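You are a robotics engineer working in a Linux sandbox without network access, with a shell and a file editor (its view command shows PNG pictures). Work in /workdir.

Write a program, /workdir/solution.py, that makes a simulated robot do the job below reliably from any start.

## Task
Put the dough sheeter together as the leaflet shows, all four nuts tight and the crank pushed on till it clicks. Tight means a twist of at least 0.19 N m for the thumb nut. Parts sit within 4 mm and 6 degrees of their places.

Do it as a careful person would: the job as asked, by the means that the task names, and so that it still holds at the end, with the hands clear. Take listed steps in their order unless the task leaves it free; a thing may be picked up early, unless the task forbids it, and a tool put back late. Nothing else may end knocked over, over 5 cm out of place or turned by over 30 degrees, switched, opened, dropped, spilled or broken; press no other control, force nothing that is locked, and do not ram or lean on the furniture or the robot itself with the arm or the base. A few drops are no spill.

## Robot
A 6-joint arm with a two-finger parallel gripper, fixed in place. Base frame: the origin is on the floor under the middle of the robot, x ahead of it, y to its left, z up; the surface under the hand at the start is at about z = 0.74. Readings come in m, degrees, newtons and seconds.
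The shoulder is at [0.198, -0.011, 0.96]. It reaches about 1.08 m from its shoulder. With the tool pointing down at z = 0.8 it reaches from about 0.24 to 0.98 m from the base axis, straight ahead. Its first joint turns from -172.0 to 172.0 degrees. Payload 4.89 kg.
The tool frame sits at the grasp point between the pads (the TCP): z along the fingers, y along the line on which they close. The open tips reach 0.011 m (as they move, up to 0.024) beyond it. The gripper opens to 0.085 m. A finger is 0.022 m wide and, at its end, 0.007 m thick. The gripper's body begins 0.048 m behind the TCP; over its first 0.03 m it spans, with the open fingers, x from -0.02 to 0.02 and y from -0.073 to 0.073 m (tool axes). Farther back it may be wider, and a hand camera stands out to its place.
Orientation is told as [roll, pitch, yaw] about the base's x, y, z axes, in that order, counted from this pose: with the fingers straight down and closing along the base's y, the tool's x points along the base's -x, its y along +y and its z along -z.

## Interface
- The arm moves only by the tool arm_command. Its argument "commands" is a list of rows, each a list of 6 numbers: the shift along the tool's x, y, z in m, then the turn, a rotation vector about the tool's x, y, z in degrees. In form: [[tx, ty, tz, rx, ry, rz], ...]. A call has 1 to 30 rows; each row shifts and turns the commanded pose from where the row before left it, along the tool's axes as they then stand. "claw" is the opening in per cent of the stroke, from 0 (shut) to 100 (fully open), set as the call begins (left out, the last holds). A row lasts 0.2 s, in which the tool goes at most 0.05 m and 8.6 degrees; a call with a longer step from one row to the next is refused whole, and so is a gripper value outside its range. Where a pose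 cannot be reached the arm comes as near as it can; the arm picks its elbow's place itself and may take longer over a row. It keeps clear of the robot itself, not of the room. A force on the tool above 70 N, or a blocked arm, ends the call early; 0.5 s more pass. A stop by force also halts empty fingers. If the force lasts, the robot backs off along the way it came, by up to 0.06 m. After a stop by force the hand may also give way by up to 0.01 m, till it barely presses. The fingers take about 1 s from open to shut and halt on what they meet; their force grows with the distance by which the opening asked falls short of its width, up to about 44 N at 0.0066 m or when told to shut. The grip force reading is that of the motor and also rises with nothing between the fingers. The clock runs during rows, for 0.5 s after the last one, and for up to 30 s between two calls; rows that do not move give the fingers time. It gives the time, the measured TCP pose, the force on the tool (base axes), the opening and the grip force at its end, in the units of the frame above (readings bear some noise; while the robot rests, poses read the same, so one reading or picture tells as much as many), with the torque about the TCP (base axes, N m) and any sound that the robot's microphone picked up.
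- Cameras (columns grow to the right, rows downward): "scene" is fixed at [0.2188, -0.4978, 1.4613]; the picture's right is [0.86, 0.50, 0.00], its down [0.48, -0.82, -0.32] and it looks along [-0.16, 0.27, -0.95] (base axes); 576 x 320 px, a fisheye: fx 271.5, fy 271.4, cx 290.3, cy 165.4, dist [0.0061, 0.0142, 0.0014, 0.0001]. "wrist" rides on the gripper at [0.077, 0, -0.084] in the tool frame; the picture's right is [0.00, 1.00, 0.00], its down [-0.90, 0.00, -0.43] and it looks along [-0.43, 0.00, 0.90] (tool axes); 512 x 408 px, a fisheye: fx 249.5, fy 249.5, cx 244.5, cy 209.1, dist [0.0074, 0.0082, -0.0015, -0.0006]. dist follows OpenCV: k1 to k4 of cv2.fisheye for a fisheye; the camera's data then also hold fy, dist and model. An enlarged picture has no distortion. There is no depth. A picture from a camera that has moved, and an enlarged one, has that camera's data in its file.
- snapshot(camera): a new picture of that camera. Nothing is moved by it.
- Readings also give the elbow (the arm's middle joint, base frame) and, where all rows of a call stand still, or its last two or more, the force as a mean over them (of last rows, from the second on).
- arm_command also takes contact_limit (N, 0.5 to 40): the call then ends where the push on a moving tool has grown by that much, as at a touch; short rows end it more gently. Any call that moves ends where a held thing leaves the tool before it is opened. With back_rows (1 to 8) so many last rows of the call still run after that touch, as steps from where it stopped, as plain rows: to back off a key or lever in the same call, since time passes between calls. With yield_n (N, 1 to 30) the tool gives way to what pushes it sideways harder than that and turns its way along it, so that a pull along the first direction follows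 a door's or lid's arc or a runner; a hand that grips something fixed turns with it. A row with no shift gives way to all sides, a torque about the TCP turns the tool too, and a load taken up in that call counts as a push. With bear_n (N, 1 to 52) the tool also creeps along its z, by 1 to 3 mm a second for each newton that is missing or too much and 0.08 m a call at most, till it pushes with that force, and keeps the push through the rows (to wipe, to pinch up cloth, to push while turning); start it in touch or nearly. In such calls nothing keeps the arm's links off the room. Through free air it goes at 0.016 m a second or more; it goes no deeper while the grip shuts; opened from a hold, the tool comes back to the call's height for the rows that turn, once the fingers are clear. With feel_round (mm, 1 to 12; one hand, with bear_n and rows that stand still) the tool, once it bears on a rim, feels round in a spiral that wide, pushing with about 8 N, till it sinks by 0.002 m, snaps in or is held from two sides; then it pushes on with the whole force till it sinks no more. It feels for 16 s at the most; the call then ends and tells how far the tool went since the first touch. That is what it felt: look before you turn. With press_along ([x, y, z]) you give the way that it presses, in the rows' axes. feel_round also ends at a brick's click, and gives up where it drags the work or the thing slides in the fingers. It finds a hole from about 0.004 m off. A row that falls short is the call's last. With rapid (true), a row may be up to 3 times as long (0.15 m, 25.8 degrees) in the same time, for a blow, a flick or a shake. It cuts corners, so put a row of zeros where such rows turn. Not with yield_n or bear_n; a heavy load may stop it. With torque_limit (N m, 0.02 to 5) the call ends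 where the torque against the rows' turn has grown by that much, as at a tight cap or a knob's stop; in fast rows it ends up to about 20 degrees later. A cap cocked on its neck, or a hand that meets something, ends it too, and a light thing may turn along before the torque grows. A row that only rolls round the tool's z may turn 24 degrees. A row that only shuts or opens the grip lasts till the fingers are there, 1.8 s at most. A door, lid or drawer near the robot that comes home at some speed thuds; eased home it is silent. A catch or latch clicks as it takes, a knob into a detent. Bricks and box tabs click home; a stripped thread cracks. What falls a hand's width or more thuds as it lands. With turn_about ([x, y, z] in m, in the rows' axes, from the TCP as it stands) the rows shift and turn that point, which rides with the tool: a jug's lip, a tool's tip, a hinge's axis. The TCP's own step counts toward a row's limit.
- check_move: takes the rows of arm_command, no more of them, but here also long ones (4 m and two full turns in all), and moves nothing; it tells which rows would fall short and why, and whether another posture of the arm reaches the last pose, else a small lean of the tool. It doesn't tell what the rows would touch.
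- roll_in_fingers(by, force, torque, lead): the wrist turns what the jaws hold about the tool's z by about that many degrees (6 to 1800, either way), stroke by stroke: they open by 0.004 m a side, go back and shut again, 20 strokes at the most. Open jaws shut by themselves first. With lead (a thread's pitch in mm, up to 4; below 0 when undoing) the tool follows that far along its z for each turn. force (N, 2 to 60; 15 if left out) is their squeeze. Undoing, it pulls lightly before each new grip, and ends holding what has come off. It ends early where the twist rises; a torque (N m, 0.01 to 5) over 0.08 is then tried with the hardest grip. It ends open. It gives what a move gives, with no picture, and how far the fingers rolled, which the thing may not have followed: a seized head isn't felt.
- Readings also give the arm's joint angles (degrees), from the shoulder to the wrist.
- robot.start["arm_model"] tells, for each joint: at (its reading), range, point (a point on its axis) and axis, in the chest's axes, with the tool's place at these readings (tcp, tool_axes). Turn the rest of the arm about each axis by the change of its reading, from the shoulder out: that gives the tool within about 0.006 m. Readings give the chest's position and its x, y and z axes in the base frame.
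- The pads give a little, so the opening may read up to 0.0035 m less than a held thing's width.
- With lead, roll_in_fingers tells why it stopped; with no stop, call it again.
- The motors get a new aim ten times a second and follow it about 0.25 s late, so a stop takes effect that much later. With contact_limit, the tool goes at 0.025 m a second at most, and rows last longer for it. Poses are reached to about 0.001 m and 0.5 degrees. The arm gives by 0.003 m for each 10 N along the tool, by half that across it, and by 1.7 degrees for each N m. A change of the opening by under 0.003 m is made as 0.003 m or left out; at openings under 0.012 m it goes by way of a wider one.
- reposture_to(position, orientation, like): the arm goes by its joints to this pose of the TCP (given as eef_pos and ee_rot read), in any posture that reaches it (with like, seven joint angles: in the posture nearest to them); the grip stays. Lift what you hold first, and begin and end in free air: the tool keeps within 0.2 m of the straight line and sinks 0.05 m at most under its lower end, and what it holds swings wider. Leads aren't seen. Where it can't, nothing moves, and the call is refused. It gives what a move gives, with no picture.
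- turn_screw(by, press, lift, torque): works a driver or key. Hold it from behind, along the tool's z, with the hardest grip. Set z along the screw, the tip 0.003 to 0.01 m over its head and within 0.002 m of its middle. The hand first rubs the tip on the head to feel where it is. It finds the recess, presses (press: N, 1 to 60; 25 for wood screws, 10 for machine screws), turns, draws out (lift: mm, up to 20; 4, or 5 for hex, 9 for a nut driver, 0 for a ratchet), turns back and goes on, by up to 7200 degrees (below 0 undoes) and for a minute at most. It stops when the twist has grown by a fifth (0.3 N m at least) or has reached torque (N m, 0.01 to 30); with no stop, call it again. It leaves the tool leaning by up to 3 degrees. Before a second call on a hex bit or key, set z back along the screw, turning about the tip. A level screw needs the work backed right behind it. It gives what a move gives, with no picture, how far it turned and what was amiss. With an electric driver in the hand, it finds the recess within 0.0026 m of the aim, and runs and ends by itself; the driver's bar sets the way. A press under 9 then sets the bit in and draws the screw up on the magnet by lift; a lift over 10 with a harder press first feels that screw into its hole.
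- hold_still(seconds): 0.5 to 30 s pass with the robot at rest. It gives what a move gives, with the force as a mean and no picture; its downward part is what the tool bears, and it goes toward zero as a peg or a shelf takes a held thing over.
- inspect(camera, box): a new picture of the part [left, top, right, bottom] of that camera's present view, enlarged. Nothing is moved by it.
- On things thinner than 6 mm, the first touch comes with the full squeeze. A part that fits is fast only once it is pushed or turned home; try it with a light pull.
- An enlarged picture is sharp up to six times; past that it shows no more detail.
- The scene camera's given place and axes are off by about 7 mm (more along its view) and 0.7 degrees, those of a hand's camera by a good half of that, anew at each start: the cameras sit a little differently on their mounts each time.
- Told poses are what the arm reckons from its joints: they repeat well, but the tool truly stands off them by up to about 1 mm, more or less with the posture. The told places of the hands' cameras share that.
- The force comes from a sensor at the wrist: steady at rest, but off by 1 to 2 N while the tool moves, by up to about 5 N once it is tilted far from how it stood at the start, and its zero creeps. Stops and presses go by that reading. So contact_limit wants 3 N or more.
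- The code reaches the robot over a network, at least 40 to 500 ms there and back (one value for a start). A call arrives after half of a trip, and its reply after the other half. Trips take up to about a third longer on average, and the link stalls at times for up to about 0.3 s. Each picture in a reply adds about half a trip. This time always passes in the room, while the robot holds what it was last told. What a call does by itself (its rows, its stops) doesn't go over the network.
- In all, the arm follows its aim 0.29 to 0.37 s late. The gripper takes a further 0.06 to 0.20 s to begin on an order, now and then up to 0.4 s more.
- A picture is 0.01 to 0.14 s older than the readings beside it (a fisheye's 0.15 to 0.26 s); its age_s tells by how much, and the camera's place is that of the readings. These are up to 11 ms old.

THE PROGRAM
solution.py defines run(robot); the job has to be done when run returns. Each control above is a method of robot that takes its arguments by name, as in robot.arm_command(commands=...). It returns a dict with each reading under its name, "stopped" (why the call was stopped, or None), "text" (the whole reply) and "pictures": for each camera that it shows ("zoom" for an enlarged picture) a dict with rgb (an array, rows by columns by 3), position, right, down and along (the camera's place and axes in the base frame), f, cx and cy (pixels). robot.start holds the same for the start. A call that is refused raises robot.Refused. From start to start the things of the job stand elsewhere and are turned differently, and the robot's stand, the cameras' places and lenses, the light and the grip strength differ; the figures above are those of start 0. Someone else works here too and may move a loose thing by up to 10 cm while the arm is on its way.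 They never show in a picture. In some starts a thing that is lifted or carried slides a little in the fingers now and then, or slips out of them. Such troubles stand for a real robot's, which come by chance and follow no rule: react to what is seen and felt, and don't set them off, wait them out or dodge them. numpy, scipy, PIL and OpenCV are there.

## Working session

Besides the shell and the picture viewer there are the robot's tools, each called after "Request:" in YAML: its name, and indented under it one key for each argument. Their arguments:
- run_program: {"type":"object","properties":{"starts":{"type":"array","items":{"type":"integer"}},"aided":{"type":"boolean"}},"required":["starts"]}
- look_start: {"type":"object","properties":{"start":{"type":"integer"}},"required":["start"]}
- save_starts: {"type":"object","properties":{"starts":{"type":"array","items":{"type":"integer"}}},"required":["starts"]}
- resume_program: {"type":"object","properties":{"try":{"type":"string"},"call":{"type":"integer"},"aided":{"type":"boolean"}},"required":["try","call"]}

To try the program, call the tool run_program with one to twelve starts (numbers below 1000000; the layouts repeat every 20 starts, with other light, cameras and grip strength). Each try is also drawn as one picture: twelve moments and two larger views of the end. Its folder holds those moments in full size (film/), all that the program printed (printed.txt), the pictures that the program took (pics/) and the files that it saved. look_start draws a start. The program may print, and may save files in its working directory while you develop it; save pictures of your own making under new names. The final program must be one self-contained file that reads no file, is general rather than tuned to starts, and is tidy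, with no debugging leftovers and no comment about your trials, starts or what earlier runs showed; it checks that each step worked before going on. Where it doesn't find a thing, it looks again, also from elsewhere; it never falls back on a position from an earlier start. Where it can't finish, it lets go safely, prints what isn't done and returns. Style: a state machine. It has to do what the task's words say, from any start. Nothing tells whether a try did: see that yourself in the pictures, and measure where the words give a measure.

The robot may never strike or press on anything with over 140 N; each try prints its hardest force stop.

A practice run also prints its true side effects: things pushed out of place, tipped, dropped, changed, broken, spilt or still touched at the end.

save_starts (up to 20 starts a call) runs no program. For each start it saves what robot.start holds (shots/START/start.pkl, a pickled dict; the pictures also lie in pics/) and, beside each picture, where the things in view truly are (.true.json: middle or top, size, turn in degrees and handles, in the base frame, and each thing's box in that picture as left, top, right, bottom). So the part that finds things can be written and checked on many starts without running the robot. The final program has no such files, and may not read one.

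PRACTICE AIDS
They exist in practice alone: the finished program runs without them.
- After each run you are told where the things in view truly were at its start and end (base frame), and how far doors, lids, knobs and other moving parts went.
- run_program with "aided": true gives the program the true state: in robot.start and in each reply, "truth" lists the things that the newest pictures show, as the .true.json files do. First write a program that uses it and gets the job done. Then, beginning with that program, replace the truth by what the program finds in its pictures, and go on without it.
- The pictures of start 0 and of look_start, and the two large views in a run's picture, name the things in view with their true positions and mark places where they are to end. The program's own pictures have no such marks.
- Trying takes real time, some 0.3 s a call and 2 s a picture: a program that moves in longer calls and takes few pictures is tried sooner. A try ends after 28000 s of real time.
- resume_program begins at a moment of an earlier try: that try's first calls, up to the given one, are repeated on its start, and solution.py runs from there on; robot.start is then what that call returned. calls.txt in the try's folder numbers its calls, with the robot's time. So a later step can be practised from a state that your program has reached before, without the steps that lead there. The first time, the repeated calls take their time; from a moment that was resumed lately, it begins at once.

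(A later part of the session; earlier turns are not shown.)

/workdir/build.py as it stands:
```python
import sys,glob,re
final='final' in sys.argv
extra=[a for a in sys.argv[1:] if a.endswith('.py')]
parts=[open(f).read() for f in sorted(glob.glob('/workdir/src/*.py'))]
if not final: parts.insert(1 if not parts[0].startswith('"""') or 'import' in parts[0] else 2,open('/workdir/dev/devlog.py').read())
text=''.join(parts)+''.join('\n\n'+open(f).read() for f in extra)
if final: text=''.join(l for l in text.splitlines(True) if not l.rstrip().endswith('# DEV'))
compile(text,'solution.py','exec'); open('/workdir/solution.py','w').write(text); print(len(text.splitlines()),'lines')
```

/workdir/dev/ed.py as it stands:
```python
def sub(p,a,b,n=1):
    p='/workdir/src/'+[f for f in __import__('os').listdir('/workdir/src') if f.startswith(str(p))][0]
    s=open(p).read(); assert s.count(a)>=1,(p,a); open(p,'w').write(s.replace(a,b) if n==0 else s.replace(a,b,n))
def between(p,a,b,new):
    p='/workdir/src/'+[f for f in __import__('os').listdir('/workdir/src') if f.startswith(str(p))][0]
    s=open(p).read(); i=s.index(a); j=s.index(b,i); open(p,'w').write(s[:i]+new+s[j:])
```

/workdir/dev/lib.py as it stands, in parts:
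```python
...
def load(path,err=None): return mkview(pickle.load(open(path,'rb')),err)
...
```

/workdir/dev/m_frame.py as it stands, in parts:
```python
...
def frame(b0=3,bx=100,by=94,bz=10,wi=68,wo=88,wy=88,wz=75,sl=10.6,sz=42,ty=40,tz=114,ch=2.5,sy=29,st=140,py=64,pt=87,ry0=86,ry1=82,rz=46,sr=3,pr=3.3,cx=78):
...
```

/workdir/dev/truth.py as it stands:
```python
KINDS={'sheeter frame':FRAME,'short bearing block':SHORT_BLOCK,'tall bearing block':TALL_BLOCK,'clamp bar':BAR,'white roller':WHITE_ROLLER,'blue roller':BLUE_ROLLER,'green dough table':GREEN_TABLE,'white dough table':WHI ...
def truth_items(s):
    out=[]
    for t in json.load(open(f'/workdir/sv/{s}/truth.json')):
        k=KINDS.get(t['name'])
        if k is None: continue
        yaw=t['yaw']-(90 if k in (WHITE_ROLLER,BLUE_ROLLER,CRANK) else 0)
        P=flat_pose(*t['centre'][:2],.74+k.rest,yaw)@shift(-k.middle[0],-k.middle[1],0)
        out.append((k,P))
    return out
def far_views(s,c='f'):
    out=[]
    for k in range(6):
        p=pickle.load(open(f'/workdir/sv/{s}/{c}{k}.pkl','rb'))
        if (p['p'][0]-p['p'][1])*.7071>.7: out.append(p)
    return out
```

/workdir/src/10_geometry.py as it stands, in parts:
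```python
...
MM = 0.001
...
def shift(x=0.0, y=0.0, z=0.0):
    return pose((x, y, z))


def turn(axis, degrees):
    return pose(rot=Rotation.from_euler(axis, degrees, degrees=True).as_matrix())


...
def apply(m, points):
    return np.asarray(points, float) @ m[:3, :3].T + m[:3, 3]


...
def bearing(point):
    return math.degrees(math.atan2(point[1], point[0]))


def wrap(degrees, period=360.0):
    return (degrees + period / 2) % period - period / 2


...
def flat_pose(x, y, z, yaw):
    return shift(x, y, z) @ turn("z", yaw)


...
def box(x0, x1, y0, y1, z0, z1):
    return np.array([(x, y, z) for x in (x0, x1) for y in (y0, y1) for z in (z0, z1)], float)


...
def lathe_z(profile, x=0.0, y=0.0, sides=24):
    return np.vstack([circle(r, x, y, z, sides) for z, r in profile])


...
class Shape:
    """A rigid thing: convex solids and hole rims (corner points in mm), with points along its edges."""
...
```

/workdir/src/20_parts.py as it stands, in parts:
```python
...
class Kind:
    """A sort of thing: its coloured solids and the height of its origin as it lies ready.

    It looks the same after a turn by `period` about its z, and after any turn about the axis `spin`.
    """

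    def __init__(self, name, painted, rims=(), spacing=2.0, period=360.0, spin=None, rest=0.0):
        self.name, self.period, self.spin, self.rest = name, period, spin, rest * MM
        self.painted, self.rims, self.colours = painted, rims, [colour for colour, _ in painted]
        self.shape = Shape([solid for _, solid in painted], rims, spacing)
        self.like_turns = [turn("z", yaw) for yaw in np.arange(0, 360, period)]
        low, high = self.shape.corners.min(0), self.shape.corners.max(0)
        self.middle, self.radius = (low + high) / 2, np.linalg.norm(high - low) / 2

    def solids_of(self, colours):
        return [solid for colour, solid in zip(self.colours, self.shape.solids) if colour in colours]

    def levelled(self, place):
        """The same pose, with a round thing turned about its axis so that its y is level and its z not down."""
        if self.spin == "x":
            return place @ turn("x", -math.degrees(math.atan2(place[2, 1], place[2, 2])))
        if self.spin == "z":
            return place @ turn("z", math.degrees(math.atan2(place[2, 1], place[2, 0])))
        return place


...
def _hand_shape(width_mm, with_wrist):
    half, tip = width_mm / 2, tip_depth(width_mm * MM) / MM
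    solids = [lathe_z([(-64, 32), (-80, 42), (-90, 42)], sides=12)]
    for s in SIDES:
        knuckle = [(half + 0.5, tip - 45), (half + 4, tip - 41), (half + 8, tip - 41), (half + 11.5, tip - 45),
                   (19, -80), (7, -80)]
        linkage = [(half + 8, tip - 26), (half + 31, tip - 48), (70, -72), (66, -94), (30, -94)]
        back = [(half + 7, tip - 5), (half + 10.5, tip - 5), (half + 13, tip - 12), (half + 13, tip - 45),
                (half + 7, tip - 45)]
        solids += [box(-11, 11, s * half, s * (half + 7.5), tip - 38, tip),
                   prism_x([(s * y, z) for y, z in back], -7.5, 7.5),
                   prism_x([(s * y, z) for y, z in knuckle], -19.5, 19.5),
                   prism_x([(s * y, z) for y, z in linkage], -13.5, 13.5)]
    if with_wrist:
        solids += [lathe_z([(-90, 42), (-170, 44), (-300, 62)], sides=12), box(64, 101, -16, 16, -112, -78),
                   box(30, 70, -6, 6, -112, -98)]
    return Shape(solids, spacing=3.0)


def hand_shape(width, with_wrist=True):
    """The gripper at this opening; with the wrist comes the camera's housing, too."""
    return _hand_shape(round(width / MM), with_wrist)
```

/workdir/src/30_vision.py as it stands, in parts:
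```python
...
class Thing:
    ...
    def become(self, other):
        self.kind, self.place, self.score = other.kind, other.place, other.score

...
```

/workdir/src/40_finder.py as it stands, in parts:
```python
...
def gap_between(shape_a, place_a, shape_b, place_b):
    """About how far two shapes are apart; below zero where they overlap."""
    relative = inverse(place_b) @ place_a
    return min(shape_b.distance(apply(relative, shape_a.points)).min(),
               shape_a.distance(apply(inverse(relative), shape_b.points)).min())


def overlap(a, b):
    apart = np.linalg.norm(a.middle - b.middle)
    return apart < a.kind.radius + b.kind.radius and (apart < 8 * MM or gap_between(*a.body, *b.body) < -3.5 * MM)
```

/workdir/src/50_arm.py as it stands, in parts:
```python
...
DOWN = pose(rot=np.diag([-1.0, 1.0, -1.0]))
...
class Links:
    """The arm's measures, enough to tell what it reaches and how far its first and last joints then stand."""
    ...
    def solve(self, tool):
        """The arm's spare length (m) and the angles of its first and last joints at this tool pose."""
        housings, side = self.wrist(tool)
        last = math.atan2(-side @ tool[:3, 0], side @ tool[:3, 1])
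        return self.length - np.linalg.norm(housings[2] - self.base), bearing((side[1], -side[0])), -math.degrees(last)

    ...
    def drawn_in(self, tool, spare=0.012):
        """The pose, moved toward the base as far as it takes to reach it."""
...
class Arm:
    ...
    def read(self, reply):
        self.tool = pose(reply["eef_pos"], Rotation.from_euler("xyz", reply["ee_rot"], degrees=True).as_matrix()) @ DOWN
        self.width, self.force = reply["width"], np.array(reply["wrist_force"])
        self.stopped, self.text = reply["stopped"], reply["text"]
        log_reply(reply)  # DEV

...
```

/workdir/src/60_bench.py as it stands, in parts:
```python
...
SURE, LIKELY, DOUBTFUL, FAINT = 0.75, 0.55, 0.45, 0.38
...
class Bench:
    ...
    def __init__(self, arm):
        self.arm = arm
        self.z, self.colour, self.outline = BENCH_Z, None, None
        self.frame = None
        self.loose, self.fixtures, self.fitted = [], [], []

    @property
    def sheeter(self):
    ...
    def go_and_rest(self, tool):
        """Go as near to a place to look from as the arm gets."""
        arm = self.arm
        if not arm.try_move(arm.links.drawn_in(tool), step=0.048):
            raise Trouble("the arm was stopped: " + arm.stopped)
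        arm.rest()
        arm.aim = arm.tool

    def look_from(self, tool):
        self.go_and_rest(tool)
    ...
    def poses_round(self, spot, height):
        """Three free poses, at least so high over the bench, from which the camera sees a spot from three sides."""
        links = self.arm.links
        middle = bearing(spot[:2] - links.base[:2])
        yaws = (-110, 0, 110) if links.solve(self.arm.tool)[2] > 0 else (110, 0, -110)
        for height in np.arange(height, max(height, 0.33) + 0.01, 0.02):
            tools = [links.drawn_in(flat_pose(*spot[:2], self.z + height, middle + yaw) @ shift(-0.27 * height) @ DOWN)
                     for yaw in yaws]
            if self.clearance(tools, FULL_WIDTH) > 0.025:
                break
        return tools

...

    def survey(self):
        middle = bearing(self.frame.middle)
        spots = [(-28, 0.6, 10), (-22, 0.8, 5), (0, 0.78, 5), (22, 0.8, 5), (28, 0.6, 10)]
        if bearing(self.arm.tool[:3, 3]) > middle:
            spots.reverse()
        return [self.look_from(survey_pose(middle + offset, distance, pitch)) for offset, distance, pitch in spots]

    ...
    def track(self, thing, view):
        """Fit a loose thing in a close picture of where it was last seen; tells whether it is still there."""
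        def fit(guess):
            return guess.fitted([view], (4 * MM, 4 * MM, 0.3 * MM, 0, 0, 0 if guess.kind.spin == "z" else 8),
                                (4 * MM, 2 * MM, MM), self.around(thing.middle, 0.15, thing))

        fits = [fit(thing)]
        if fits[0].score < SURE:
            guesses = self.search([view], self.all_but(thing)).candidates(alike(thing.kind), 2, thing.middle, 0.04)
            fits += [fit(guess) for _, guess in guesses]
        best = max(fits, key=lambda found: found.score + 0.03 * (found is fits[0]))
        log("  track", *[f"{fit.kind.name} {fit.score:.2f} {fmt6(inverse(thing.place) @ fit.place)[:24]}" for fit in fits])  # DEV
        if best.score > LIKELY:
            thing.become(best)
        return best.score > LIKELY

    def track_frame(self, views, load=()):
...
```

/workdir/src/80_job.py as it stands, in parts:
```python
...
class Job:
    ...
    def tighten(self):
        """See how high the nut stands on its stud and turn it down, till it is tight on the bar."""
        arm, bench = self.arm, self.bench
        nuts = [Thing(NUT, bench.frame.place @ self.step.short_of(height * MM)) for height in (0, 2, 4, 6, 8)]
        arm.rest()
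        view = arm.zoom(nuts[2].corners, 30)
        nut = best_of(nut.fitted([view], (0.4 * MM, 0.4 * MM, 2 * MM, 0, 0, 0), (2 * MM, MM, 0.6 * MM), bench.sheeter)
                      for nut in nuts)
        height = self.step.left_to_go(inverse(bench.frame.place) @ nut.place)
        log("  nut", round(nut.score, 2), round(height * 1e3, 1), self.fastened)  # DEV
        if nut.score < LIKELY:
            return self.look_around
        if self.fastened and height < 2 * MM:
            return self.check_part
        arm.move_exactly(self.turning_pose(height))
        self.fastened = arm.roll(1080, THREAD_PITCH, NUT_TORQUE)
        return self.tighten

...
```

```bash
cd /workdir && python3 - <<'E'
exec(open('/workdir/dev/ed.py').read())
sub(20,'''        solids += [lathe_z([(-90, 42), (-170, 44), (-300, 62)], sides=12), box(64, 101, -16, 16, -112, -78),
                   box(30, 70, -6, 6, -112, -98)]''','''        solids += [lathe_z([(-90, 42), (-170, 44), (-300, 62)], sides=12), box(64, 101, -16, 16, -112, -78),
                   box(30, 70, -6, 6, -112, -98), box(-54.5, -36, -18, 18, -122, -80)]''')
sub(20,'''"""The gripper at this opening; with the wrist comes the camera's housing, too."""''','''"""The gripper at this opening; with the wrist come the camera's housing and the box opposite it."""''')
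sub(20,'''    It looks the same after a turn by `period` about its z, and after any turn about the axis `spin`.
''','''    It looks the same after a turn by `period` about its z, and after any turn about the axis `spin`.
    Pins and shafts have no colour and are no part of its `bulk`.
''')
sub(20,'''        self.like_turns = [turn''','''        self.bulk = Shape([solid for colour, solid in painted if colour], spacing=spacing)
        self.like_turns = [turn''')
sub(40,'''    apart = np.linalg.norm(a.middle - b.middle)
    return apart < a.kind.radius + b.kind.radius and (apart < 8 * MM or gap_between(*a.body, *b.body) < -3.5 * MM)''','''    apart = np.linalg.norm(a.middle - b.middle)
    return apart < a.kind.radius + b.kind.radius and (
        apart < 8 * MM or gap_between(a.kind.bulk, a.place, b.kind.bulk, b.place) < -3.5 * MM)''')
sub(80,'''        if nut.score < LIKELY:
            return self.look_around''','''        if nut.score < FAINT:
            return self.look_around''')
sub(60,'''        if best.score > LIKELY:
            thing.become(best)
        return best.score > LIKELY
''','''        there = best.score > np.clip(0.85 * thing.score, FAINT, LIKELY)
        if there:
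            thing.become(best)
        return there
''')
sub(60,'''        self.loose, self.fixtures, self.fitted = [], [], []
''','''        self.loose, self.fixtures, self.fitted = [], [], []
        self.sidestep = 0.0
''')
sub(60,'''        middle = bearing(spot[:2] - links.base[:2])
''','''        middle = bearing(spot[:2] - links.base[:2]) + 40 * self.sidestep
''')
sub(60,'''    def survey(self):
        middle = bearing(self.frame.middle)
''','''    def change_viewpoints(self):
        """From now on, look from other places than before."""
        self.sidestep = wrap(self.sidestep + 0.75, 2.0)

    def survey(self):
        middle = bearing(self.frame.middle) + 14 * self.sidestep
''')
sub(80,'''        arm.aim = arm.tool
        if self.bench.outline is None:''','''        arm.aim = arm.tool
        self.bench.change_viewpoints()
        if self.bench.outline is None:''')
E
cat dev/t5.py; time python3 dev/t5.py 2>&1 | tail -40
```

```text
exec(open('/workdir/dev/lib.py').read()); exec(open('/workdir/dev/truth.py').read())
from multiprocessing import Pool
import types
def mkbench(s):
    st=pickle.load(open(f'/workdir/shots/{s}/start.pkl','rb'))
    arm=types.SimpleNamespace(links=Links(st))
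    b=Bench(arm); items=truth_items(s)
    b.frame=[Thing(k,P) for k,P in items if k is FRAME][0]
    V=[load(f'/workdir/sv/{s}/f{k}.pkl') for k in range(6)]; b.colour=bench_colour(V)
    b.take_stock(V)
    return b
def one(s):
    b=mkbench(s); pl=Planner(b); out=f'{s}: '; t0=time.time()
    for step in STEPS:
        goal=b.frame.place@step.goal
        if not [t for t in b.loose if t.kind is step.kind]: out+="- "; b.fitted.append((step.kind,step.goal)); continue
        part=min([t for t in b.loose if t.kind is step.kind],key=lambda t:np.linalg.norm(t.middle-goal[:3,3]))
        L=[]
        globals()['log']=lambda *a:L.append(a)
        p=pl.straight(part,step,part.place)
        if p is None:
            t1=time.time(); p=pl.by_way_of_bench(part,step)
            out+=f'[{step.kind.name} {fmt(part.place)} {[a for a in L if "turn" in a[0]]} {p and fmt(p.lay)} {time.time()-t1:.0f}s] '
        else:
            g=max(min(a[1],a[3]) for a in L)
            out+=f'{g:.0f} '
        b.loose.remove(part); b.fitted.append((step.kind,step.goal))
    return out+f'{time.time()-t0:.0f}s'
if __name__=='__main__':
    cv2.setNumThreads(1)
    for o in Pool(2).map(one,[int(a) for a in sys.argv[1:]] or range(20)): print(o)
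0: 2 2 8 7 7 8 4 4 5 6 5 6 4 4 8 1 38s
1: 2 2 8 7 7 8 [clamp bar (519.3 -296.1 740.0 | 61.5 tilt 0.0) [('  turnover', np.float64(0.42), 'room', 7.8, 'slant', 10, 10, 'rest', 0, 'w', np.float64(0.08))] (243.5 -387.1 756.4 | 30.0 tilt 170.0) 9s] 4 5 6 5 6 4 4 8 1 37s
2: 2 2 8 7 7 8 4 [clamp bar (409.9 -872.3 740.0 | 123.6 tilt 0.0) [('  turnover', np.float64(0.42), 'room', 7.9, 'slant', 10, 10, 'rest', 0, 'w', np.float64(0.08))] (387.5 -823.1 756.4 | 30.0 tilt 170.0) 0s] 4 6 4 6 4 4 8 0 20s
3: 2 2 8 7 - 8 4 4 5 6 5 6 4 4 8 1 36s
4: 2 - 8 7 7 8 4 4 4 6 4 6 4 4 8 1 24s
5: [short block (580.8 -458.6 740.0 | -171.1 tilt 0.0) [('  turnover', np.float64(0.36), 'room', np.float64(0.6), 'slant', 10, 10, 'rest', 0, 'w', np.float64(0.0274))] (589.8 -442.9 772.6 | 60.0 tilt 170.0) 4s] 2 8 7 7 8 4 [clamp bar (397.2 -683.0 740.0 | 50.7 tilt 0.0) [('  turnover', np.float64(0.42), 'room', 7.6, 'slant', 10, 10, 'rest', 0, 'w', np.float64(0.08))] (638.9 -444.5 756.4 | 60.0 tilt 170.0) 5s] 5 6 5 6 4 4 8 1 29s
6: 2 2 8 7 7 8 [clamp bar (537.8 -321.9 740.0 | 111.3 tilt 0.0) [('  turnover', np.float64(0.51), 'room', 7.7, 'slant', 0, 0, 'rest', 0, 'w', np.float64(0.02))] (540.0 -299.0 765.8 | -90.0 tilt 180.0) 2s] 4 5 6 5 6 4 4 8 1 29s
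7: 2 2 8 6 7 8 4 4 5 6 5 6 4 4 8 1 17s
8: 2 2 8 7 - 8 4 4 5 6 5 6 4 4 8 1 18s
9: 2 2 8 7 7 8 1 4 5 6 5 6 4 4 8 1 30s
10: 2 2 8 7 7 8 4 - 5 6 5 6 4 4 8 1 31s
11: 2 2 8 7 7 8 4 4 5 6 5 6 4 4 8 1 21s
12: 2 2 8 7 7 8 4 4 5 6 5 6 4 4 8 1 22s
13: 2 2 8 [tall block (541.0 -260.4 740.0 | 21.5 tilt 0.0) [('  turnover', np.float64(-0.01), 'room', np.float64(-1.0), 'slant', 20, 20, 'rest', 0, 'w', np.float64(0.0274))] (578.4 -224.3 787.9 | -120.0 tilt 160.0) 25s] 7 8 4 4 5 6 5 6 4 4 8 1 54s
14: 2 2 8 7 7 8 4 4 5 6 5 6 4 4 8 1 26s
15: 2 2 8 7 7 8 4 4 5 6 5 6 4 4 8 1 20s
16: 2 2 8 7 7 8 4 4 5 6 5 6 4 4 8 1 26s
17: 2 2 8 7 - 8 4 4 5 6 5 6 4 4 8 1 24s
18: 2 2 8 7 7 8 4 4 4 6 4 6 4 4 8 1 10s
19: 2 2 8 7 7 8 4 4 5 6 5 6 4 4 8 1 19s
real	8m19.796s
user	14m25.500s
sys	0m4.987s
```

```bash
cd /workdir && python3 -c "
import pickle
st=pickle.load(open('shots/0/start.pkl','rb')); print(st['arm_model']['range'])"; cat > dev/t12.py <<'E'
exec(open('/workdir/dev/lib.py').read())
import types
st=pickle.load(open('/workdir/shots/0/start.pkl','rb')); L=Links(st)
for r in (0.45,0.6,0.8,1.0):
    spot=apply(turn('z',-50),(r,0,0.75)); middle=bearing(spot[:2]-L.base[:2])
    print(r,[round(L.solve(L.drawn_in(flat_pose(*spot[:2],0.74+h,middle+yaw)@shift(-0.27*h)@DOWN))[2]) for h in (0.21,0.32) for yaw in (-150,-110,0,110,150)])
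E
python3 dev/t12.py
```

```text
[[-170.0, 170.0], [-95.0, 112.0], [0.0, 0.0], [2.0, 164.0], [-66.0, 273.0], [-170.0, 170.0], [-175.0, 175.0]]
0.45 [137, 99, -22, -135, -170, 139, 103, -24, -138, -171]
0.6 [140, 102, -15, -128, -165, 142, 105, -16, -131, -166]
0.8 [143, 104, -11, -124, -161, 144, 106, -11, -126, -162]
1.0 [143, 104, -9, -122, -160, 143, 105, -9, -124, -162]
```

```bash
cd /workdir && sed -i 's/+ 40 \* self.sidestep/+ 30 * self.sidestep/' src/60_bench.py && python3 build.py && python3 dev/undefined.py | grep -v "unused local"
```

```text
1984 lines
unused globals {'run', 'dev_restore'}
unknown attrs {'astype'}
unused attrs {'dev_restore', 'persistent_id', 'worth', 'ends', 'fit', 'share', 'persistent_load', 'misfits', 'moved'}
```

Request:
run_program:
  starts: [20,21,23,24,26,27,29,30,32,35,37,39]

```text
start 20: the program ran to its end; ended at 1716 s after 546 calls; force stops 0; side effects: none; picture: runs/024_start20/film.png
truly, at the start (base frame, m): sheeter frame middle [0.435, -0.435, 0.811], turned -135.0 degrees; short bearing block middle [0.428, -0.219, 0.752], turned -39.0 degrees; tall bearing block middle [0.493, -0.039, 0.763], turned -130.0 degrees; clamp bar middle [0.74, -0.402, 0.751], turned 49.0 degrees; short bearing block middle [0.24, -0.409, 0.752], turned -55.0 degrees; tall bearing block middle [0.291, -0.813, 0.763], turned 27.0 degrees; clamp bar middle [0.375, -0.247, 0.751], turned 63.0 degrees; white roller middle [0.59, -0.154, 0.771], turned -49.0 degrees; blue roller middle [0.53, -0.095, 0.771], turned -49.0 degrees; green dough table middle [0.671, -0.22, 0.753], turned 39.0 degrees; white dough table middle [0.278, -0.607, 0.753], turned -141.0 degrees; finger guard middle [0.072, -0.566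, 0.756], turned 55.0 degrees; thumb nut middle [0.581, -0.326, 0.749], turned -2.0 degrees; thumb nut middle [0.693, -0.34, 0.749], turned -17.0 degrees; thumb nut middle [0.518, -0.555, 0.749], turned -140.0 degrees; thumb nut middle [0.263, -0.471, 0.749], turned 44.0 degrees
truly, at the end (base frame, m): sheeter frame middle [0.435, -0.435, 0.811], turned -135.0 degrees; short bearing block middle [0.49, -0.379, 0.797], turned 45.0 degrees; tall bearing block middle [0.38, -0.49, 0.833], turned -135.0 degrees; clamp bar middle [0.38, -0.49, 0.868], turned -135.0 degrees; short bearing block middle [0.38, -0.49, 0.797], turned 45.0 degrees; tall bearing block middle [0.49, -0.379, 0.833], turned 45.0 degrees; clamp bar middle [0.491, -0.38, 0.868], turned 45.0 degrees; white roller middle [0.438, -0.432, 0.802], turned -45.0 degrees; blue roller middle [0.434, -0.436, 0.849], turned 135.0 degrees; green dough table middle [0.484, -0.483, 0.831], turned 45.0 degrees; white dough table middle [0.386, -0.387, 0.831], turned -135.0 degrees; finger guard middle [0.435, -0.435, 0.885], turned 45.0 degrees; thumb nut middle [0.51, -0.4, 0.878], turned -39.0 degrees; thumb nut middle [0.4, -0.51, 0.878], turned -32.0 degrees; thumb nut middle [0.469, -0.359, 0.878], turned -128.0 degrees; thumb nut middle [0.359, -0.469, 0.878], turned 101.0 degrees
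Setback: the white dough table was not found
The dough sheeter is put together.

start 21: the program ran to its end; ended at 1428 s after 453 calls; force stops 0; side effects: none; picture: runs/024_start21/film.png
truly, at the start (base frame, m): sheeter frame middle [0.442, -0.438, 0.811], turned -130.0 degrees; short bearing block middle [0.432, -0.249, 0.752], turned 114.0 degrees; tall bearing block middle [0.185, -0.376, 0.763], turned 80.0 degrees; clamp bar middle [0.517, -0.294, 0.751], turned -122.0 degrees; short bearing block middle [0.136, -0.479, 0.752], turned -35.0 degrees; tall bearing block middle [0.302, -0.569, 0.763], turned -179.0 degrees; clamp bar middle [0.24, -0.733, 0.751], turned 96.0 degrees; white roller middle [0.624, -0.133, 0.771], turned -15.0 degrees; blue roller middle [0.541, -0.117, 0.771], turned -15.0 degrees; green dough table middle [0.775, -0.366, 0.753], turned -76.0 degrees; white dough table middle [0.165, -0.636, 0.753], turned -131.0 degrees; finger guard middle [0.03, -0.574, 0.756], turned -136.0 degrees; thumb nut middle [0.392, -0.601, 0.749], turned 75.0 degrees; thumb nut middle [0.63, -0.297, 0.749], turned -64.0 degrees; thumb nut middle [0.624, -0.471, 0.749], turned 102.0 degrees; thumb nut middle [0.251, -0.489, 0.749], turned 141.0 degrees
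truly, at the end (base frame, m): sheeter frame middle [0.442, -0.438, 0.811], turned -130.0 degrees; short bearing block middle [0.492, -0.378, 0.797], turned 50.0 degrees; tall bearing block middle [0.391, -0.497, 0.833], turned 50.0 degrees; clamp bar middle [0.492, -0.378, 0.868], turned -130.0 degrees; short bearing block middle [0.391, -0.497, 0.797], turned 50.0 degrees; tall bearing block middle [0.492, -0.378, 0.833], turned -130.0 degrees; clamp bar middle [0.391, -0.497, 0.868], turned 50.0 degrees; white roller middle [0.445, -0.434, 0.802], turned -40.0 degrees; blue roller middle [0.44, -0.439, 0.849], turned 140.0 degrees; green dough table middle [0.494, -0.483, 0.831], turned 50.0 degrees; white dough table middle [0.389, -0.394, 0.831], turned -130.0 degrees; finger guard middle [0.441, -0.437, 0.885], turned -130.0 degrees; thumb nut middle [0.413, -0.516, 0.878], turned 143.0 degrees; thumb nut middle [0.47, -0.36, 0.878], turned -89.0 degrees; thumb nut middle [0.514, -0.397, 0.878], turned 102.0 degrees; thumb nut middle [0.369, -0.479, 0.878], turned -176.0 degrees
The dough sheeter is put together.

start 23: the program ran to its end; ended at 1411 s after 481 calls; force stops 0; side effects: none; picture: runs/024_start23/film.png
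truly, at the start (base frame, m): sheeter frame middle [0.514, -0.413, 0.811], turned -128.0 degrees; short bearing block middle [0.475, -0.226, 0.752], turned -69.0 degrees; tall bearing block middle [0.781, -0.362, 0.763], turned -119.0 degrees; clamp bar middle [0.686, -0.334, 0.751], turned -166.0 degrees; short bearing block middle [0.221, -0.386, 0.752], turned 139.0 degrees; tall bearing block middle [0.351, -0.501, 0.763], turned 23.0 degrees; clamp bar middle [0.472, -0.671, 0.751], turned -170.0 degrees; white roller middle [0.702, -0.087, 0.771], turned -46.0 degrees; blue roller middle [0.638, -0.032, 0.771], turned -46.0 degrees; green dough table middle [0.899, -0.242, 0.753], turned -60.0 degrees; white dough table middle [0.257, -0.71, 0.753], turned -68.0 degrees; finger guard middle [0.161, -0.535, 0.756], turned -150.0 degrees; thumb nut middle [0.733, -0.429, 0.749], turned -133.0 degrees; thumb nut middle [0.777, -0.288, 0.749], turned -37.0 degrees; thumb nut middle [0.569, -0.554, 0.749], turned 37.0 degrees; thumb nut middle [0.64, -0.542, 0.749], turned -146.0 degrees
truly, at the end (base frame, m): sheeter frame middle [0.514, -0.413, 0.811], turned -128.0 degrees; short bearing block middle [0.562, -0.352, 0.797], turned -128.0 degrees; tall bearing block middle [0.563, -0.352, 0.833], turned -129.0 degrees; clamp bar middle [0.563, -0.352, 0.868], turned -128.0 degrees; short bearing block middle [0.466, -0.474, 0.797], turned -128.0 degrees; tall bearing block middle [0.466, -0.474, 0.833], turned 52.0 degrees; clamp bar middle [0.466, -0.474, 0.868], turned 52.0 degrees; white roller middle [0.516, -0.41, 0.802], turned -38.0 degrees; blue roller middle [0.513, -0.415, 0.849], turned 142.0 degrees; green dough table middle [0.568, -0.455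, 0.831], turned 52.0 degrees; white dough table middle [0.461, -0.371, 0.831], turned -128.0 degrees; finger guard middle [0.514, -0.413, 0.885], turned -128.0 degrees; thumb nut middle [0.489, -0.492, 0.878], turned -76.0 degrees; thumb nut middle [0.443, -0.456, 0.878], turned 66.0 degrees; thumb nut middle [0.54, -0.334, 0.878], turned -161.0 degrees; sheeter crank middle [0.431, -0.518, 0.816], turned 133.0 degrees
Setback: the arm was stopped: stopped in row 7: the held thing left the tool; the commanded pose is now the measured one
The dough sheeter is put together.

start 24: the program ran to its end; ended at 1301 s after 430 calls; force stops 0; side effects: none; picture: runs/024_start24/film.png
truly, at the start (base frame, m): sheeter frame middle [0.498, -0.506, 0.811], turned -77.0 degrees; short bearing block middle [0.556, -0.283, 0.752], turned -137.0 degrees; tall bearing block middle [0.381, -0.279, 0.763], turned 53.0 degrees; clamp bar middle [0.77, -0.358, 0.751], turned 146.0 degrees; short bearing block middle [0.258, -0.404, 0.752], turned -59.0 degrees; tall bearing block middle [0.174, -0.431, 0.763], turned -68.0 degrees; clamp bar middle [0.387, -0.664, 0.751], turned -2.0 degrees; white roller middle [0.657, -0.119, 0.771], turned -45.0 degrees; blue roller middle [0.592, -0.065, 0.771], turned -45.0 degrees; green dough table middle [0.681, -0.295, 0.753], turned -122.0 degrees; white dough table middle [0.22, -0.673, 0.753], turned -135.0 degrees; finger guard middle [0.119, -0.596, 0.756], turned 24.0 degrees; thumb nut middle [0.517, -0.226, 0.749], turned 89.0 degrees; thumb nut middle [0.714, -0.465, 0.749], turned 36.0 degrees; thumb nut middle [0.337, -0.813, 0.749], turned 74.0 degrees; thumb nut middle [0.33, -0.567, 0.749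], turned 132.0 degrees
truly, at the end (base frame, m): sheeter frame middle [0.498, -0.506, 0.811], turned -77.0 degrees; tall bearing block middle [0.48, -0.43, 0.833], turned 103.0 degrees; clamp bar middle [0.516, -0.581, 0.868], turned 103.0 degrees; clamp bar middle [0.481, -0.43, 0.868], turned -76.0 degrees; white roller middle [0.497, -0.502, 0.802], turned 13.0 degrees; blue roller middle [0.498, -0.507, 0.849], turned -167.0 degrees; green dough table middle [0.565, -0.49, 0.831], turned 103.0 degrees; white dough table middle [0.433, -0.522, 0.831], turned -77.0 degrees; finger guard middle [0.498, -0.505, 0.885], turned 103.0 degrees; thumb nut middle [0.509, -0.423, 0.878], turned 137.0 degrees; thumb nut middle [0.452, -0.437, 0.878], turned 73.0 degrees; thumb nut middle [0.545, -0.575, 0.878], turned 162.0 degrees; thumb nut middle [0.488, -0.588, 0.878], turned -154.0 degrees; sheeter crank middle [0.529, -0.636, 0.816], turned -171.0 degrees; sheeter leaflet middle [0.719, -0.671, 0.873], turned -136.0 degrees
The dough sheeter is put together.

start 26: the program ran to its end; ended at 1412 s after 472 calls; force stops 0; side effects: none; picture: runs/024_start26/film.png
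truly, at the start (base frame, m): sheeter frame middle [0.415, -0.449, 0.811], turned -132.0 degrees; short bearing block middle [0.405, -0.194, 0.752], turned -141.0 degrees; tall bearing block middle [0.63, -0.4, 0.763], turned 130.0 degrees; clamp bar middle [0.546, -0.319, 0.751], turned -68.0 degrees; short bearing block middle [0.464, -0.234, 0.752], turned -64.0 degrees; tall bearing block middle [0.238, -0.513, 0.763], turned 123.0 degrees; clamp bar middle [0.399, -0.67, 0.751], turned 157.0 degrees; white roller middle [0.617, -0.1, 0.771], turned -43.0 degrees; blue roller middle [0.551, -0.048, 0.771], turned -43.0 degrees; green dough table middle [0.781, -0.283, 0.753], turned -80.0 degrees; white dough table middle [0.307, -0.744, 0.753], turned 128.0 degrees; finger guard middle [0.026, -0.689, 0.756], turned 90.0 degrees; thumb nut middle [0.558, -0.506, 0.749], turned -34.0 degrees; thumb nut middle [0.657, -0.329, 0.749], turned 141.0 degrees; thumb nut middle [0.225, -0.596, 0.749], turned -143.0 degrees; thumb nut middle [0.22, -0.429, 0.749], turned 102.0 degrees
truly, at the end (base frame, m): sheeter frame middle [0.415, -0.449, 0.811], turned -132.0 degrees; short bearing block middle [0.362, -0.506, 0.797], turned -132.0 degrees; tall bearing block middle [0.468, -0.391, 0.833], turned 48.0 degrees; clamp bar middle [0.363, -0.507, 0.868], turned -132.0 degrees; short bearing block middle [0.468, -0.391, 0.797], turned -133.0 degrees; tall bearing block middle [0.363, -0.506, 0.833], turned -132.0 degrees; clamp bar middle [0.468, -0.391, 0.868], turned 48.0 degrees; white roller middle [0.418, -0.446, 0.802], turned -42.0 degrees; blue roller middle [0.414, -0.45, 0.849], turned 138.0 degrees; green dough table middle [0.466, -0.494, 0.831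], turned 48.0 degrees; white dough table middle [0.365, -0.403, 0.831], turned -132.0 degrees; finger guard middle [0.415, -0.45, 0.885], turned 47.0 degrees; thumb nut middle [0.489, -0.411, 0.878], turned -2.0 degrees; thumb nut middle [0.447, -0.371, 0.878], turned 128.0 degrees; thumb nut middle [0.384, -0.526, 0.878], turned -119.0 degrees; thumb nut middle [0.341, -0.487, 0.878], turned 139.0 degrees
The dough sheeter is put together.

start 27: the program ran to its end; ended at 1360 s after 449 calls; force stops 0; side effects: none; picture: runs/024_start27/film.png
truly, at the start (base frame, m): sheeter frame middle [0.449, -0.462, 0.811], turned -134.0 degrees; short bearing block middle [0.781, -0.389, 0.752], turned 100.0 degrees; tall bearing block middle [0.58, -0.383, 0.763], turned -67.0 degrees; clamp bar middle [0.388, -0.299, 0.751], turned 178.0 degrees; short bearing block middle [0.456, -0.667, 0.752], turned -123.0 degrees; tall bearing block middle [0.282, -0.558, 0.763], turned -27.0 degrees; clamp bar middle [0.335, -0.619, 0.751], turned 142.0 degrees; white roller middle [0.589, -0.198, 0.771], turned -47.0 degrees; blue roller middle [0.527, -0.141, 0.771], turned -47.0 degrees; green dough table middle [0.687, -0.285, 0.753], turned 46.0 degrees; white dough table middle [0.166, -0.764, 0.753], turned -116.0 degrees; finger guard middle [0.049, -0.667, 0.756], turned 43.0 degrees; thumb nut middle [0.696, -0.448, 0.749], turned -42.0 degrees; thumb nut middle [0.797, -0.331, 0.749], turned 147.0 degrees; thumb nut middle [0.289, -0.685, 0.749], turned -12.0 degrees; thumb nut middle [0.344, -0.744, 0.749], turned 34.0 degrees
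truly, at the end (base frame, m): sheeter frame middle [0.449, -0.462, 0.811], turned -134.0 degrees; short bearing block middle [0.395, -0.518, 0.797], turned 46.0 degrees; tall bearing block middle [0.503, -0.405, 0.833], turned 46.0 degrees; clamp bar middle [0.503, -0.405, 0.868], turned 46.0 degrees; short bearing block middle [0.503, -0.405, 0.797], turned -134.0 degrees; tall bearing block middle [0.395, -0.517, 0.833], turned 46.0 degrees; clamp bar middle [0.395, -0.517, 0.868], turned 46.0 degrees; white roller middle [0.453, -0.458, 0.802], turned -44.0 degrees; blue roller middle [0.447, -0.463, 0.849], turned 136.0 degrees; green dough table middle [0.498, -0.508, 0.831], turned 46.0 degrees; white dough table middle [0.4, -0.414, 0.831], turned -134.0 degrees; finger guard middle [0.449, -0.461, 0.885], turned 46.0 degrees; thumb nut middle [0.524, -0.425, 0.878], turned -24.0 degrees; thumb nut middle [0.482, -0.385, 0.878], turned 150.0 degrees; thumb nut middle [0.374, -0.498, 0.878], turned 25.0 degrees; thumb nut middle [0.416, -0.538, 0.878], turned 68.0 degrees
Setback: the thumb nut was not gripped
The dough sheeter is put together.

start 29: the program ran to its end; ended at 1399 s after 424 calls; force stops 0; side effects: none; picture: runs/024_start29/film.png
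truly, at the start (base frame, m): sheeter frame middle [0.47, -0.47, 0.811], turned -135.0 degrees; short bearing block middle [0.682, -0.444, 0.752], turned -85.0 degrees; tall bearing block middle [0.278, -0.498, 0.763], turned -28.0 degrees; clamp bar middle [0.569, -0.337, 0.751], turned -108.0 degrees; short bearing block middle [0.447, -0.669, 0.752], turned 139.0 degrees; tall bearing block middle [0.444, -0.298, 0.763], turned -129.0 degrees; clamp bar middle [0.381, -0.617, 0.751], turned -138.0 degrees; white roller middle [0.662, -0.138, 0.771], turned -28.0 degrees; blue roller middle [0.585, -0.105, 0.771], turned -28.0 degrees; green dough table middle [0.725, -0.276, 0.753], turned 43.0 degrees; white dough table middle [0.205, -0.793, 0.753], turned -131.0 degrees; finger guard middle [0.165, -0.583, 0.756], turned -25.0 degrees; thumb nut middle [0.562, -0.558, 0.749], turned -137.0 degrees; thumb nut middle [0.769, -0.438, 0.749], turned -163.0 degrees; thumb nut middle [0.352, -0.681, 0.749], turned -137.0 degrees; thumb nut middle [0.634, -0.503, 0.749], turned 48.0 degrees
truly, at the end (base frame, m): sheeter frame middle [0.47, -0.47, 0.811], turned -135.0 degrees; short bearing block middle [0.525, -0.415, 0.797], turned -135.0 degrees; tall bearing block middle [0.415, -0.525, 0.833], turned 45.0 degrees; clamp bar middle [0.525, -0.415, 0.868], turned -135.0 degrees; short bearing block middle [0.415, -0.525, 0.797], turned -135.0 degrees; tall bearing block middle [0.526, -0.415, 0.833], turned -135.0 degrees; clamp bar middle [0.415, -0.526, 0.868], turned 45.0 degrees; white roller middle [0.472, -0.468, 0.802], turned -45.0 degrees; blue roller middle [0.469, -0.471, 0.849], turned 135.0 degrees; green dough table middle [0.518, -0.518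, 0.831], turned 45.0 degrees; white dough table middle [0.422, -0.423, 0.831], turned -135.0 degrees; finger guard middle [0.469, -0.47, 0.885], turned -135.0 degrees; thumb nut middle [0.394, -0.505, 0.878], turned 12.0 degrees; thumb nut middle [0.505, -0.395, 0.878], turned -176.0 degrees; thumb nut middle [0.435, -0.546, 0.878], turned -131.0 degrees; thumb nut middle [0.546, -0.436, 0.878], turned 64.0 degrees
The dough sheeter is put together.

start 30: the program ran to its end; ended at 1342 s after 453 calls; force stops 0; side effects: none; picture: runs/024_start30/film.png
truly, at the start (base frame, m): sheeter frame middle [0.518, -0.399, 0.811], turned -135.0 degrees; short bearing block middle [0.688, -0.477, 0.752], turned -160.0 degrees; tall bearing block middle [0.539, -0.216, 0.763], turned 155.0 degrees; clamp bar middle [0.711, -0.22, 0.751], turned -76.0 degrees; short bearing block middle [0.311, -0.308, 0.752], turned -23.0 degrees; tall bearing block middle [0.322, -0.391, 0.763], turned 146.0 degrees; clamp bar middle [0.502, -0.628, 0.751], turned 39.0 degrees; white roller middle [0.679, -0.124, 0.771], turned -44.0 degrees; blue roller middle [0.614, -0.071, 0.771], turned -44.0 degrees; green dough table middle [0.864, -0.178, 0.753], turned 120.0 degrees; white dough table middle [0.197, -0.57, 0.753], turned 149.0 degrees; finger guard middle [0.363, -0.698, 0.756], turned 166.0 degrees; thumb nut middle [0.653, -0.303, 0.749], turned -73.0 degrees; thumb nut middle [0.735, -0.422, 0.749], turned -89.0 degrees; thumb nut middle [0.54, -0.562, 0.749], turned -4.0 degrees; thumb nut middle [0.432, -0.593, 0.749], turned 75.0 degrees
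truly, at the end (base frame, m): sheeter frame middle [0.518, -0.399, 0.811], turned -135.0 degrees; short bearing block middle [0.573, -0.344, 0.797], turned -135.0 degrees; tall bearing block middle [0.574, -0.344, 0.833], turned -135.0 degrees; clamp bar middle [0.573, -0.344, 0.868], turned -134.0 degrees; short bearing block middle [0.463, -0.454, 0.797], turned 45.0 degrees; tall bearing block middle [0.463, -0.454, 0.833], turned -135.0 degrees; clamp bar middle [0.463, -0.454, 0.868], turned 45.0 degrees; white roller middle [0.521, -0.396, 0.802], turned -45.0 degrees; blue roller middle [0.517, -0.4, 0.849], turned 135.0 degrees; green dough table middle [0.567, -0.448, 0.831], turned 45.0 degrees; white dough table middle [0.471, -0.352, 0.831], turned -135.0 degrees; finger guard middle [0.518, -0.398, 0.885], turned 45.0 degrees; thumb nut middle [0.594, -0.365, 0.878], turned -25.0 degrees; thumb nut middle [0.553, -0.324, 0.878], turned -103.0 degrees; thumb nut middle [0.484, -0.475, 0.878], turned 30.0 degrees; thumb nut middle [0.443, -0.434, 0.878], turned 79.0 degrees
The dough sheeter is put together.

start 32: the program ran to its end; ended at 1618 s after 598 calls; force stops 0; side effects: none; picture: runs/024_start32/film.png
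truly, at the start (base frame, m): sheeter frame middle [0.383, -0.435, 0.811], turned -135.0 degrees; short bearing block middle [0.339, -0.248, 0.752], turned -156.0 degrees; tall bearing block middle [0.521, -0.36, 0.763], turned -50.0 degrees; clamp bar middle [0.6, -0.383, 0.751], turned -2.0 degrees; short bearing block middle [0.117, -0.528, 0.752], turned 100.0 degrees; tall bearing block middle [0.201, -0.401, 0.763], turned -32.0 degrees; clamp bar middle [0.201, -0.49, 0.751], turned -153.0 degrees; white roller middle [0.55, -0.094, 0.771], turned -35.0 degrees; blue roller middle [0.478, -0.051, 0.771], turned -35.0 degrees; green dough table middle [0.692, -0.192, 0.753], turned -38.0 degrees; white dough table middle [0.243, -0.694, 0.753], turned -79.0 degrees; thumb nut middle [0.578, -0.228, 0.749], turned 19.0 degrees; thumb nut middle [0.479, -0.258, 0.749], turned 92.0 degrees; thumb nut middle [0.404, -0.605, 0.749], turned 74.0 degrees; thumb nut middle [0.07, -0.695, 0.749], turned -124.0 degrees; sheeter crank middle [0.276, -0.301, 0.751], turned -41.0 degrees
truly, at the end (base frame, m): sheeter frame middle [0.383, -0.435, 0.811], turned -135.0 degrees; clamp bar middle [0.438, -0.38, 0.868], turned -135.0 degrees; short bearing block middle [0.327, -0.489, 0.797], turned -135.0 degrees; tall bearing block middle [0.327, -0.489, 0.833], turned 45.0 degrees; clamp bar middle [0.327, -0.489, 0.868], turned 45.0 degrees; white roller middle [0.385, -0.432, 0.802], turned -45.0 degrees; blue roller middle [0.38, -0.437, 0.849], turned -45.0 degrees; green dough table middle [0.431, -0.484, 0.831], turned 45.0 degrees; white dough table middle [0.335, -0.386, 0.831], turned -135.0 degrees; finger guard middle [-0.011, -0.522, 0.756], turned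 -128.0 degrees; thumb nut middle [0.418, -0.359, 0.878], turned -3.0 degrees; thumb nut middle [0.459, -0.4, 0.878], turned 73.0 degrees; thumb nut middle [0.307, -0.469, 0.878], turned 103.0 degrees; thumb nut middle [0.348, -0.51, 0.878], turned -89.0 degrees; sheeter crank middle [0.276, -0.301, 0.751], turned -41.0 degrees
Setback: the arm fell short of a pose
Setback: the arm fell short of a pose
Setback: the arm fell short of a pose
Setback: the arm fell short of a pose
Setback: the arm fell short of a pose
Setback: the arm fell short of a pose
Setback: the arm fell short of a pose
Setback: the arm fell short of a pose
Setback: the arm fell short of a pose
Not done: finger guard, crank

start 35: the program ran to its end; ended at 1320 s after 434 calls; force stops 0; side effects: none; picture: runs/024_start35/film.png
truly, at the start (base frame, m): sheeter frame middle [0.638, -0.406, 0.811], turned 45.0 degrees; short bearing block middle [0.509, -0.302, 0.752], turned 106.0 degrees; tall bearing block middle [0.328, -0.43, 0.763], turned -75.0 degrees; clamp bar middle [0.421, -0.283, 0.751], turned -140.0 degrees; short bearing block middle [0.312, -0.523, 0.752], turned -128.0 degrees; tall bearing block middle [0.467, -0.456, 0.763], turned -131.0 degrees; clamp bar middle [0.515, -0.677, 0.751], turned -180.0 degrees; white roller middle [0.742, -0.159, 0.771], turned -48.0 degrees; blue roller middle [0.681, -0.102, 0.771], turned -48.0 degrees; green dough table middle [0.782, -0.255, 0.753], turned 43.0 degrees; white dough table middle [0.405, -0.812, 0.753], turned -62.0 degrees; finger guard middle [0.21, -0.614, 0.756], turned 26.0 degrees; thumb nut middle [0.889, -0.349, 0.749], turned -34.0 degrees; thumb nut middle [0.551, -0.237, 0.749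], turned -101.0 degrees; thumb nut middle [0.494, -0.539, 0.749], turned -118.0 degrees; thumb nut middle [0.413, -0.602, 0.749], turned -70.0 degrees
truly, at the end (base frame, m): sheeter frame middle [0.638, -0.406, 0.811], turned 45.0 degrees; short bearing block middle [0.583, -0.461, 0.797], turned 45.0 degrees; tall bearing block middle [0.693, -0.351, 0.833], turned -135.0 degrees; clamp bar middle [0.693, -0.352, 0.868], turned 45.0 degrees; short bearing block middle [0.693, -0.352, 0.797], turned -135.0 degrees; tall bearing block middle [0.583, -0.462, 0.833], turned -135.0 degrees; clamp bar middle [0.583, -0.461, 0.868], turned 45.0 degrees; white roller middle [0.635, -0.41, 0.802], turned 135.0 degrees; blue roller middle [0.639, -0.405, 0.849], turned -45.0 degrees; green dough table middle [0.589, -0.359, 0.831], turned -135.0 degrees; white dough table middle [0.686, -0.455, 0.831], turned 45.0 degrees; finger guard middle [0.638, -0.407, 0.885], turned 45.0 degrees; thumb nut middle [0.714, -0.372, 0.878], turned -78.0 degrees; thumb nut middle [0.672, -0.331, 0.878], turned -123.0 degrees; thumb nut middle [0.562, -0.441, 0.878], turned -106.0 degrees; thumb nut middle [0.603, -0.482, 0.878], turned -69.0 degrees
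The dough sheeter is put together.

start 37: the program ran to its end; ended at 1504 s after 468 calls; force stops 0; side effects: none; picture: runs/024_start37/film.png
truly, at the start (base frame, m): sheeter frame middle [0.588, -0.49, 0.811], turned -148.0 degrees; short bearing block middle [0.632, -0.319, 0.752], turned -54.0 degrees; tall bearing block middle [0.754, -0.437, 0.763], turned -33.0 degrees; clamp bar middle [0.543, -0.249, 0.751], turned -72.0 degrees; short bearing block middle [0.573, -0.711, 0.752], turned -95.0 degrees; tall bearing block middle [0.403, -0.583, 0.763], turned -105.0 degrees; clamp bar middle [0.473, -0.648, 0.751], turned -160.0 degrees; white roller middle [0.789, -0.158, 0.771], turned -29.0 degrees; blue roller middle [0.711, -0.124, 0.771], turned -29.0 degrees; green dough table middle [0.944, -0.287, 0.753], turned -75.0 degrees; white dough table middle [0.255, -0.763, 0.753], turned 44.0 degrees; finger guard middle [0.159, -0.695, 0.756], turned -147.0 degrees; thumb nut middle [0.805, -0.399, 0.749], turned 99.0 degrees; thumb nut middle [0.753, -0.321, 0.749], turned 81.0 degrees; thumb nut middle [0.639, -0.652, 0.749], turned 45.0 degrees; thumb nut middle [0.376, -0.795, 0.749], turned 164.0 degrees
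truly, at the end (base frame, m): sheeter frame middle [0.588, -0.49, 0.811], turned -148.0 degrees; tall bearing block middle [0.655, -0.449, 0.833], turned 32.0 degrees; clamp bar middle [0.654, -0.449, 0.868], turned 32.0 degrees; short bearing block middle [0.521, -0.531, 0.797], turned -148.0 degrees; tall bearing block middle [0.522, -0.531, 0.833], turned -148.0 degrees; clamp bar middle [0.521, -0.531, 0.868], turned 31.0 degrees; white roller middle [0.591, -0.487, 0.802], turned -58.0 degrees; blue roller middle [0.586, -0.491, 0.849], turned 122.0 degrees; green dough table middle [0.624, -0.548, 0.831], turned 31.0 degrees; white dough table middle [0.553, -0.432, 0.831], turned -148.0 degrees; finger guard middle [0.587, -0.49, 0.885], turned 32.0 degrees; thumb nut middle [0.67, -0.474, 0.878], turned 72.0 degrees; thumb nut middle [0.639, -0.424, 0.878], turned 54.0 degrees; thumb nut middle [0.506, -0.506, 0.878], turned 52.0 degrees; thumb nut middle [0.537, -0.556, 0.878], turned 147.0 degrees; sheeter crank middle [0.474, -0.56, 0.816], turned -54.0 degrees
Setback: the short block was not gripped
The dough sheeter is put together.

start 39: the program ran to its end; ended at 1400 s after 454 calls; force stops 0; side effects: none; picture: runs/024_start39/film.png
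truly, at the start (base frame, m): sheeter frame middle [0.434, -0.428, 0.811], turned -133.0 degrees; short bearing block middle [0.449, -0.08, 0.752], turned 29.0 degrees; tall bearing block middle [0.392, -0.191, 0.763], turned -150.0 degrees; clamp bar middle [0.632, -0.248, 0.751], turned -30.0 degrees; short bearing block middle [0.303, -0.554, 0.752], turned 4.0 degrees; tall bearing block middle [0.051, -0.491, 0.763], turned 50.0 degrees; clamp bar middle [0.248, -0.411, 0.751], turned 114.0 degrees; white roller middle [0.601, -0.178, 0.771], turned -50.0 degrees; blue roller middle [0.542, -0.117, 0.771], turned -50.0 degrees; green dough table middle [0.804, -0.242, 0.753], turned -108.0 degrees; white dough table middle [0.171, -0.619, 0.753], turned 57.0 degrees; finger guard middle [0.088, -0.541, 0.756], turned -135.0 degrees; thumb nut middle [0.377, -0.582, 0.749], turned 118.0 degrees; thumb nut middle [0.493, -0.569, 0.749], turned -123.0 degrees; thumb nut middle [0.396, -0.638, 0.749], turned -161.0 degrees; thumb nut middle [0.145, -0.399, 0.749], turned -121.0 degrees
truly, at the end (base frame, m): sheeter frame middle [0.434, -0.428, 0.811], turned -133.0 degrees; short bearing block middle [0.381, -0.485, 0.797], turned 47.0 degrees; tall bearing block middle [0.487, -0.371, 0.833], turned -133.0 degrees; clamp bar middle [0.487, -0.371, 0.868], turned -133.0 degrees; short bearing block middle [0.487, -0.371, 0.797], turned 47.0 degrees; tall bearing block middle [0.381, -0.485, 0.833], turned 47.0 degrees; clamp bar middle [0.381, -0.486, 0.868], turned 47.0 degrees; white roller middle [0.436, -0.425, 0.802], turned -43.0 degrees; blue roller middle [0.433, -0.43, 0.849], turned 137.0 degrees; green dough table middle [0.483, -0.474, 0.831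], turned 47.0 degrees; white dough table middle [0.383, -0.382, 0.831], turned -133.0 degrees; finger guard middle [0.434, -0.429, 0.885], turned -133.0 degrees; thumb nut middle [0.359, -0.466, 0.878], turned -167.0 degrees; thumb nut middle [0.508, -0.391, 0.878], turned -112.0 degrees; thumb nut middle [0.466, -0.351, 0.878], turned -149.0 degrees; thumb nut middle [0.402, -0.505, 0.878], turned -83.0 degrees
The dough sheeter is put together.
```

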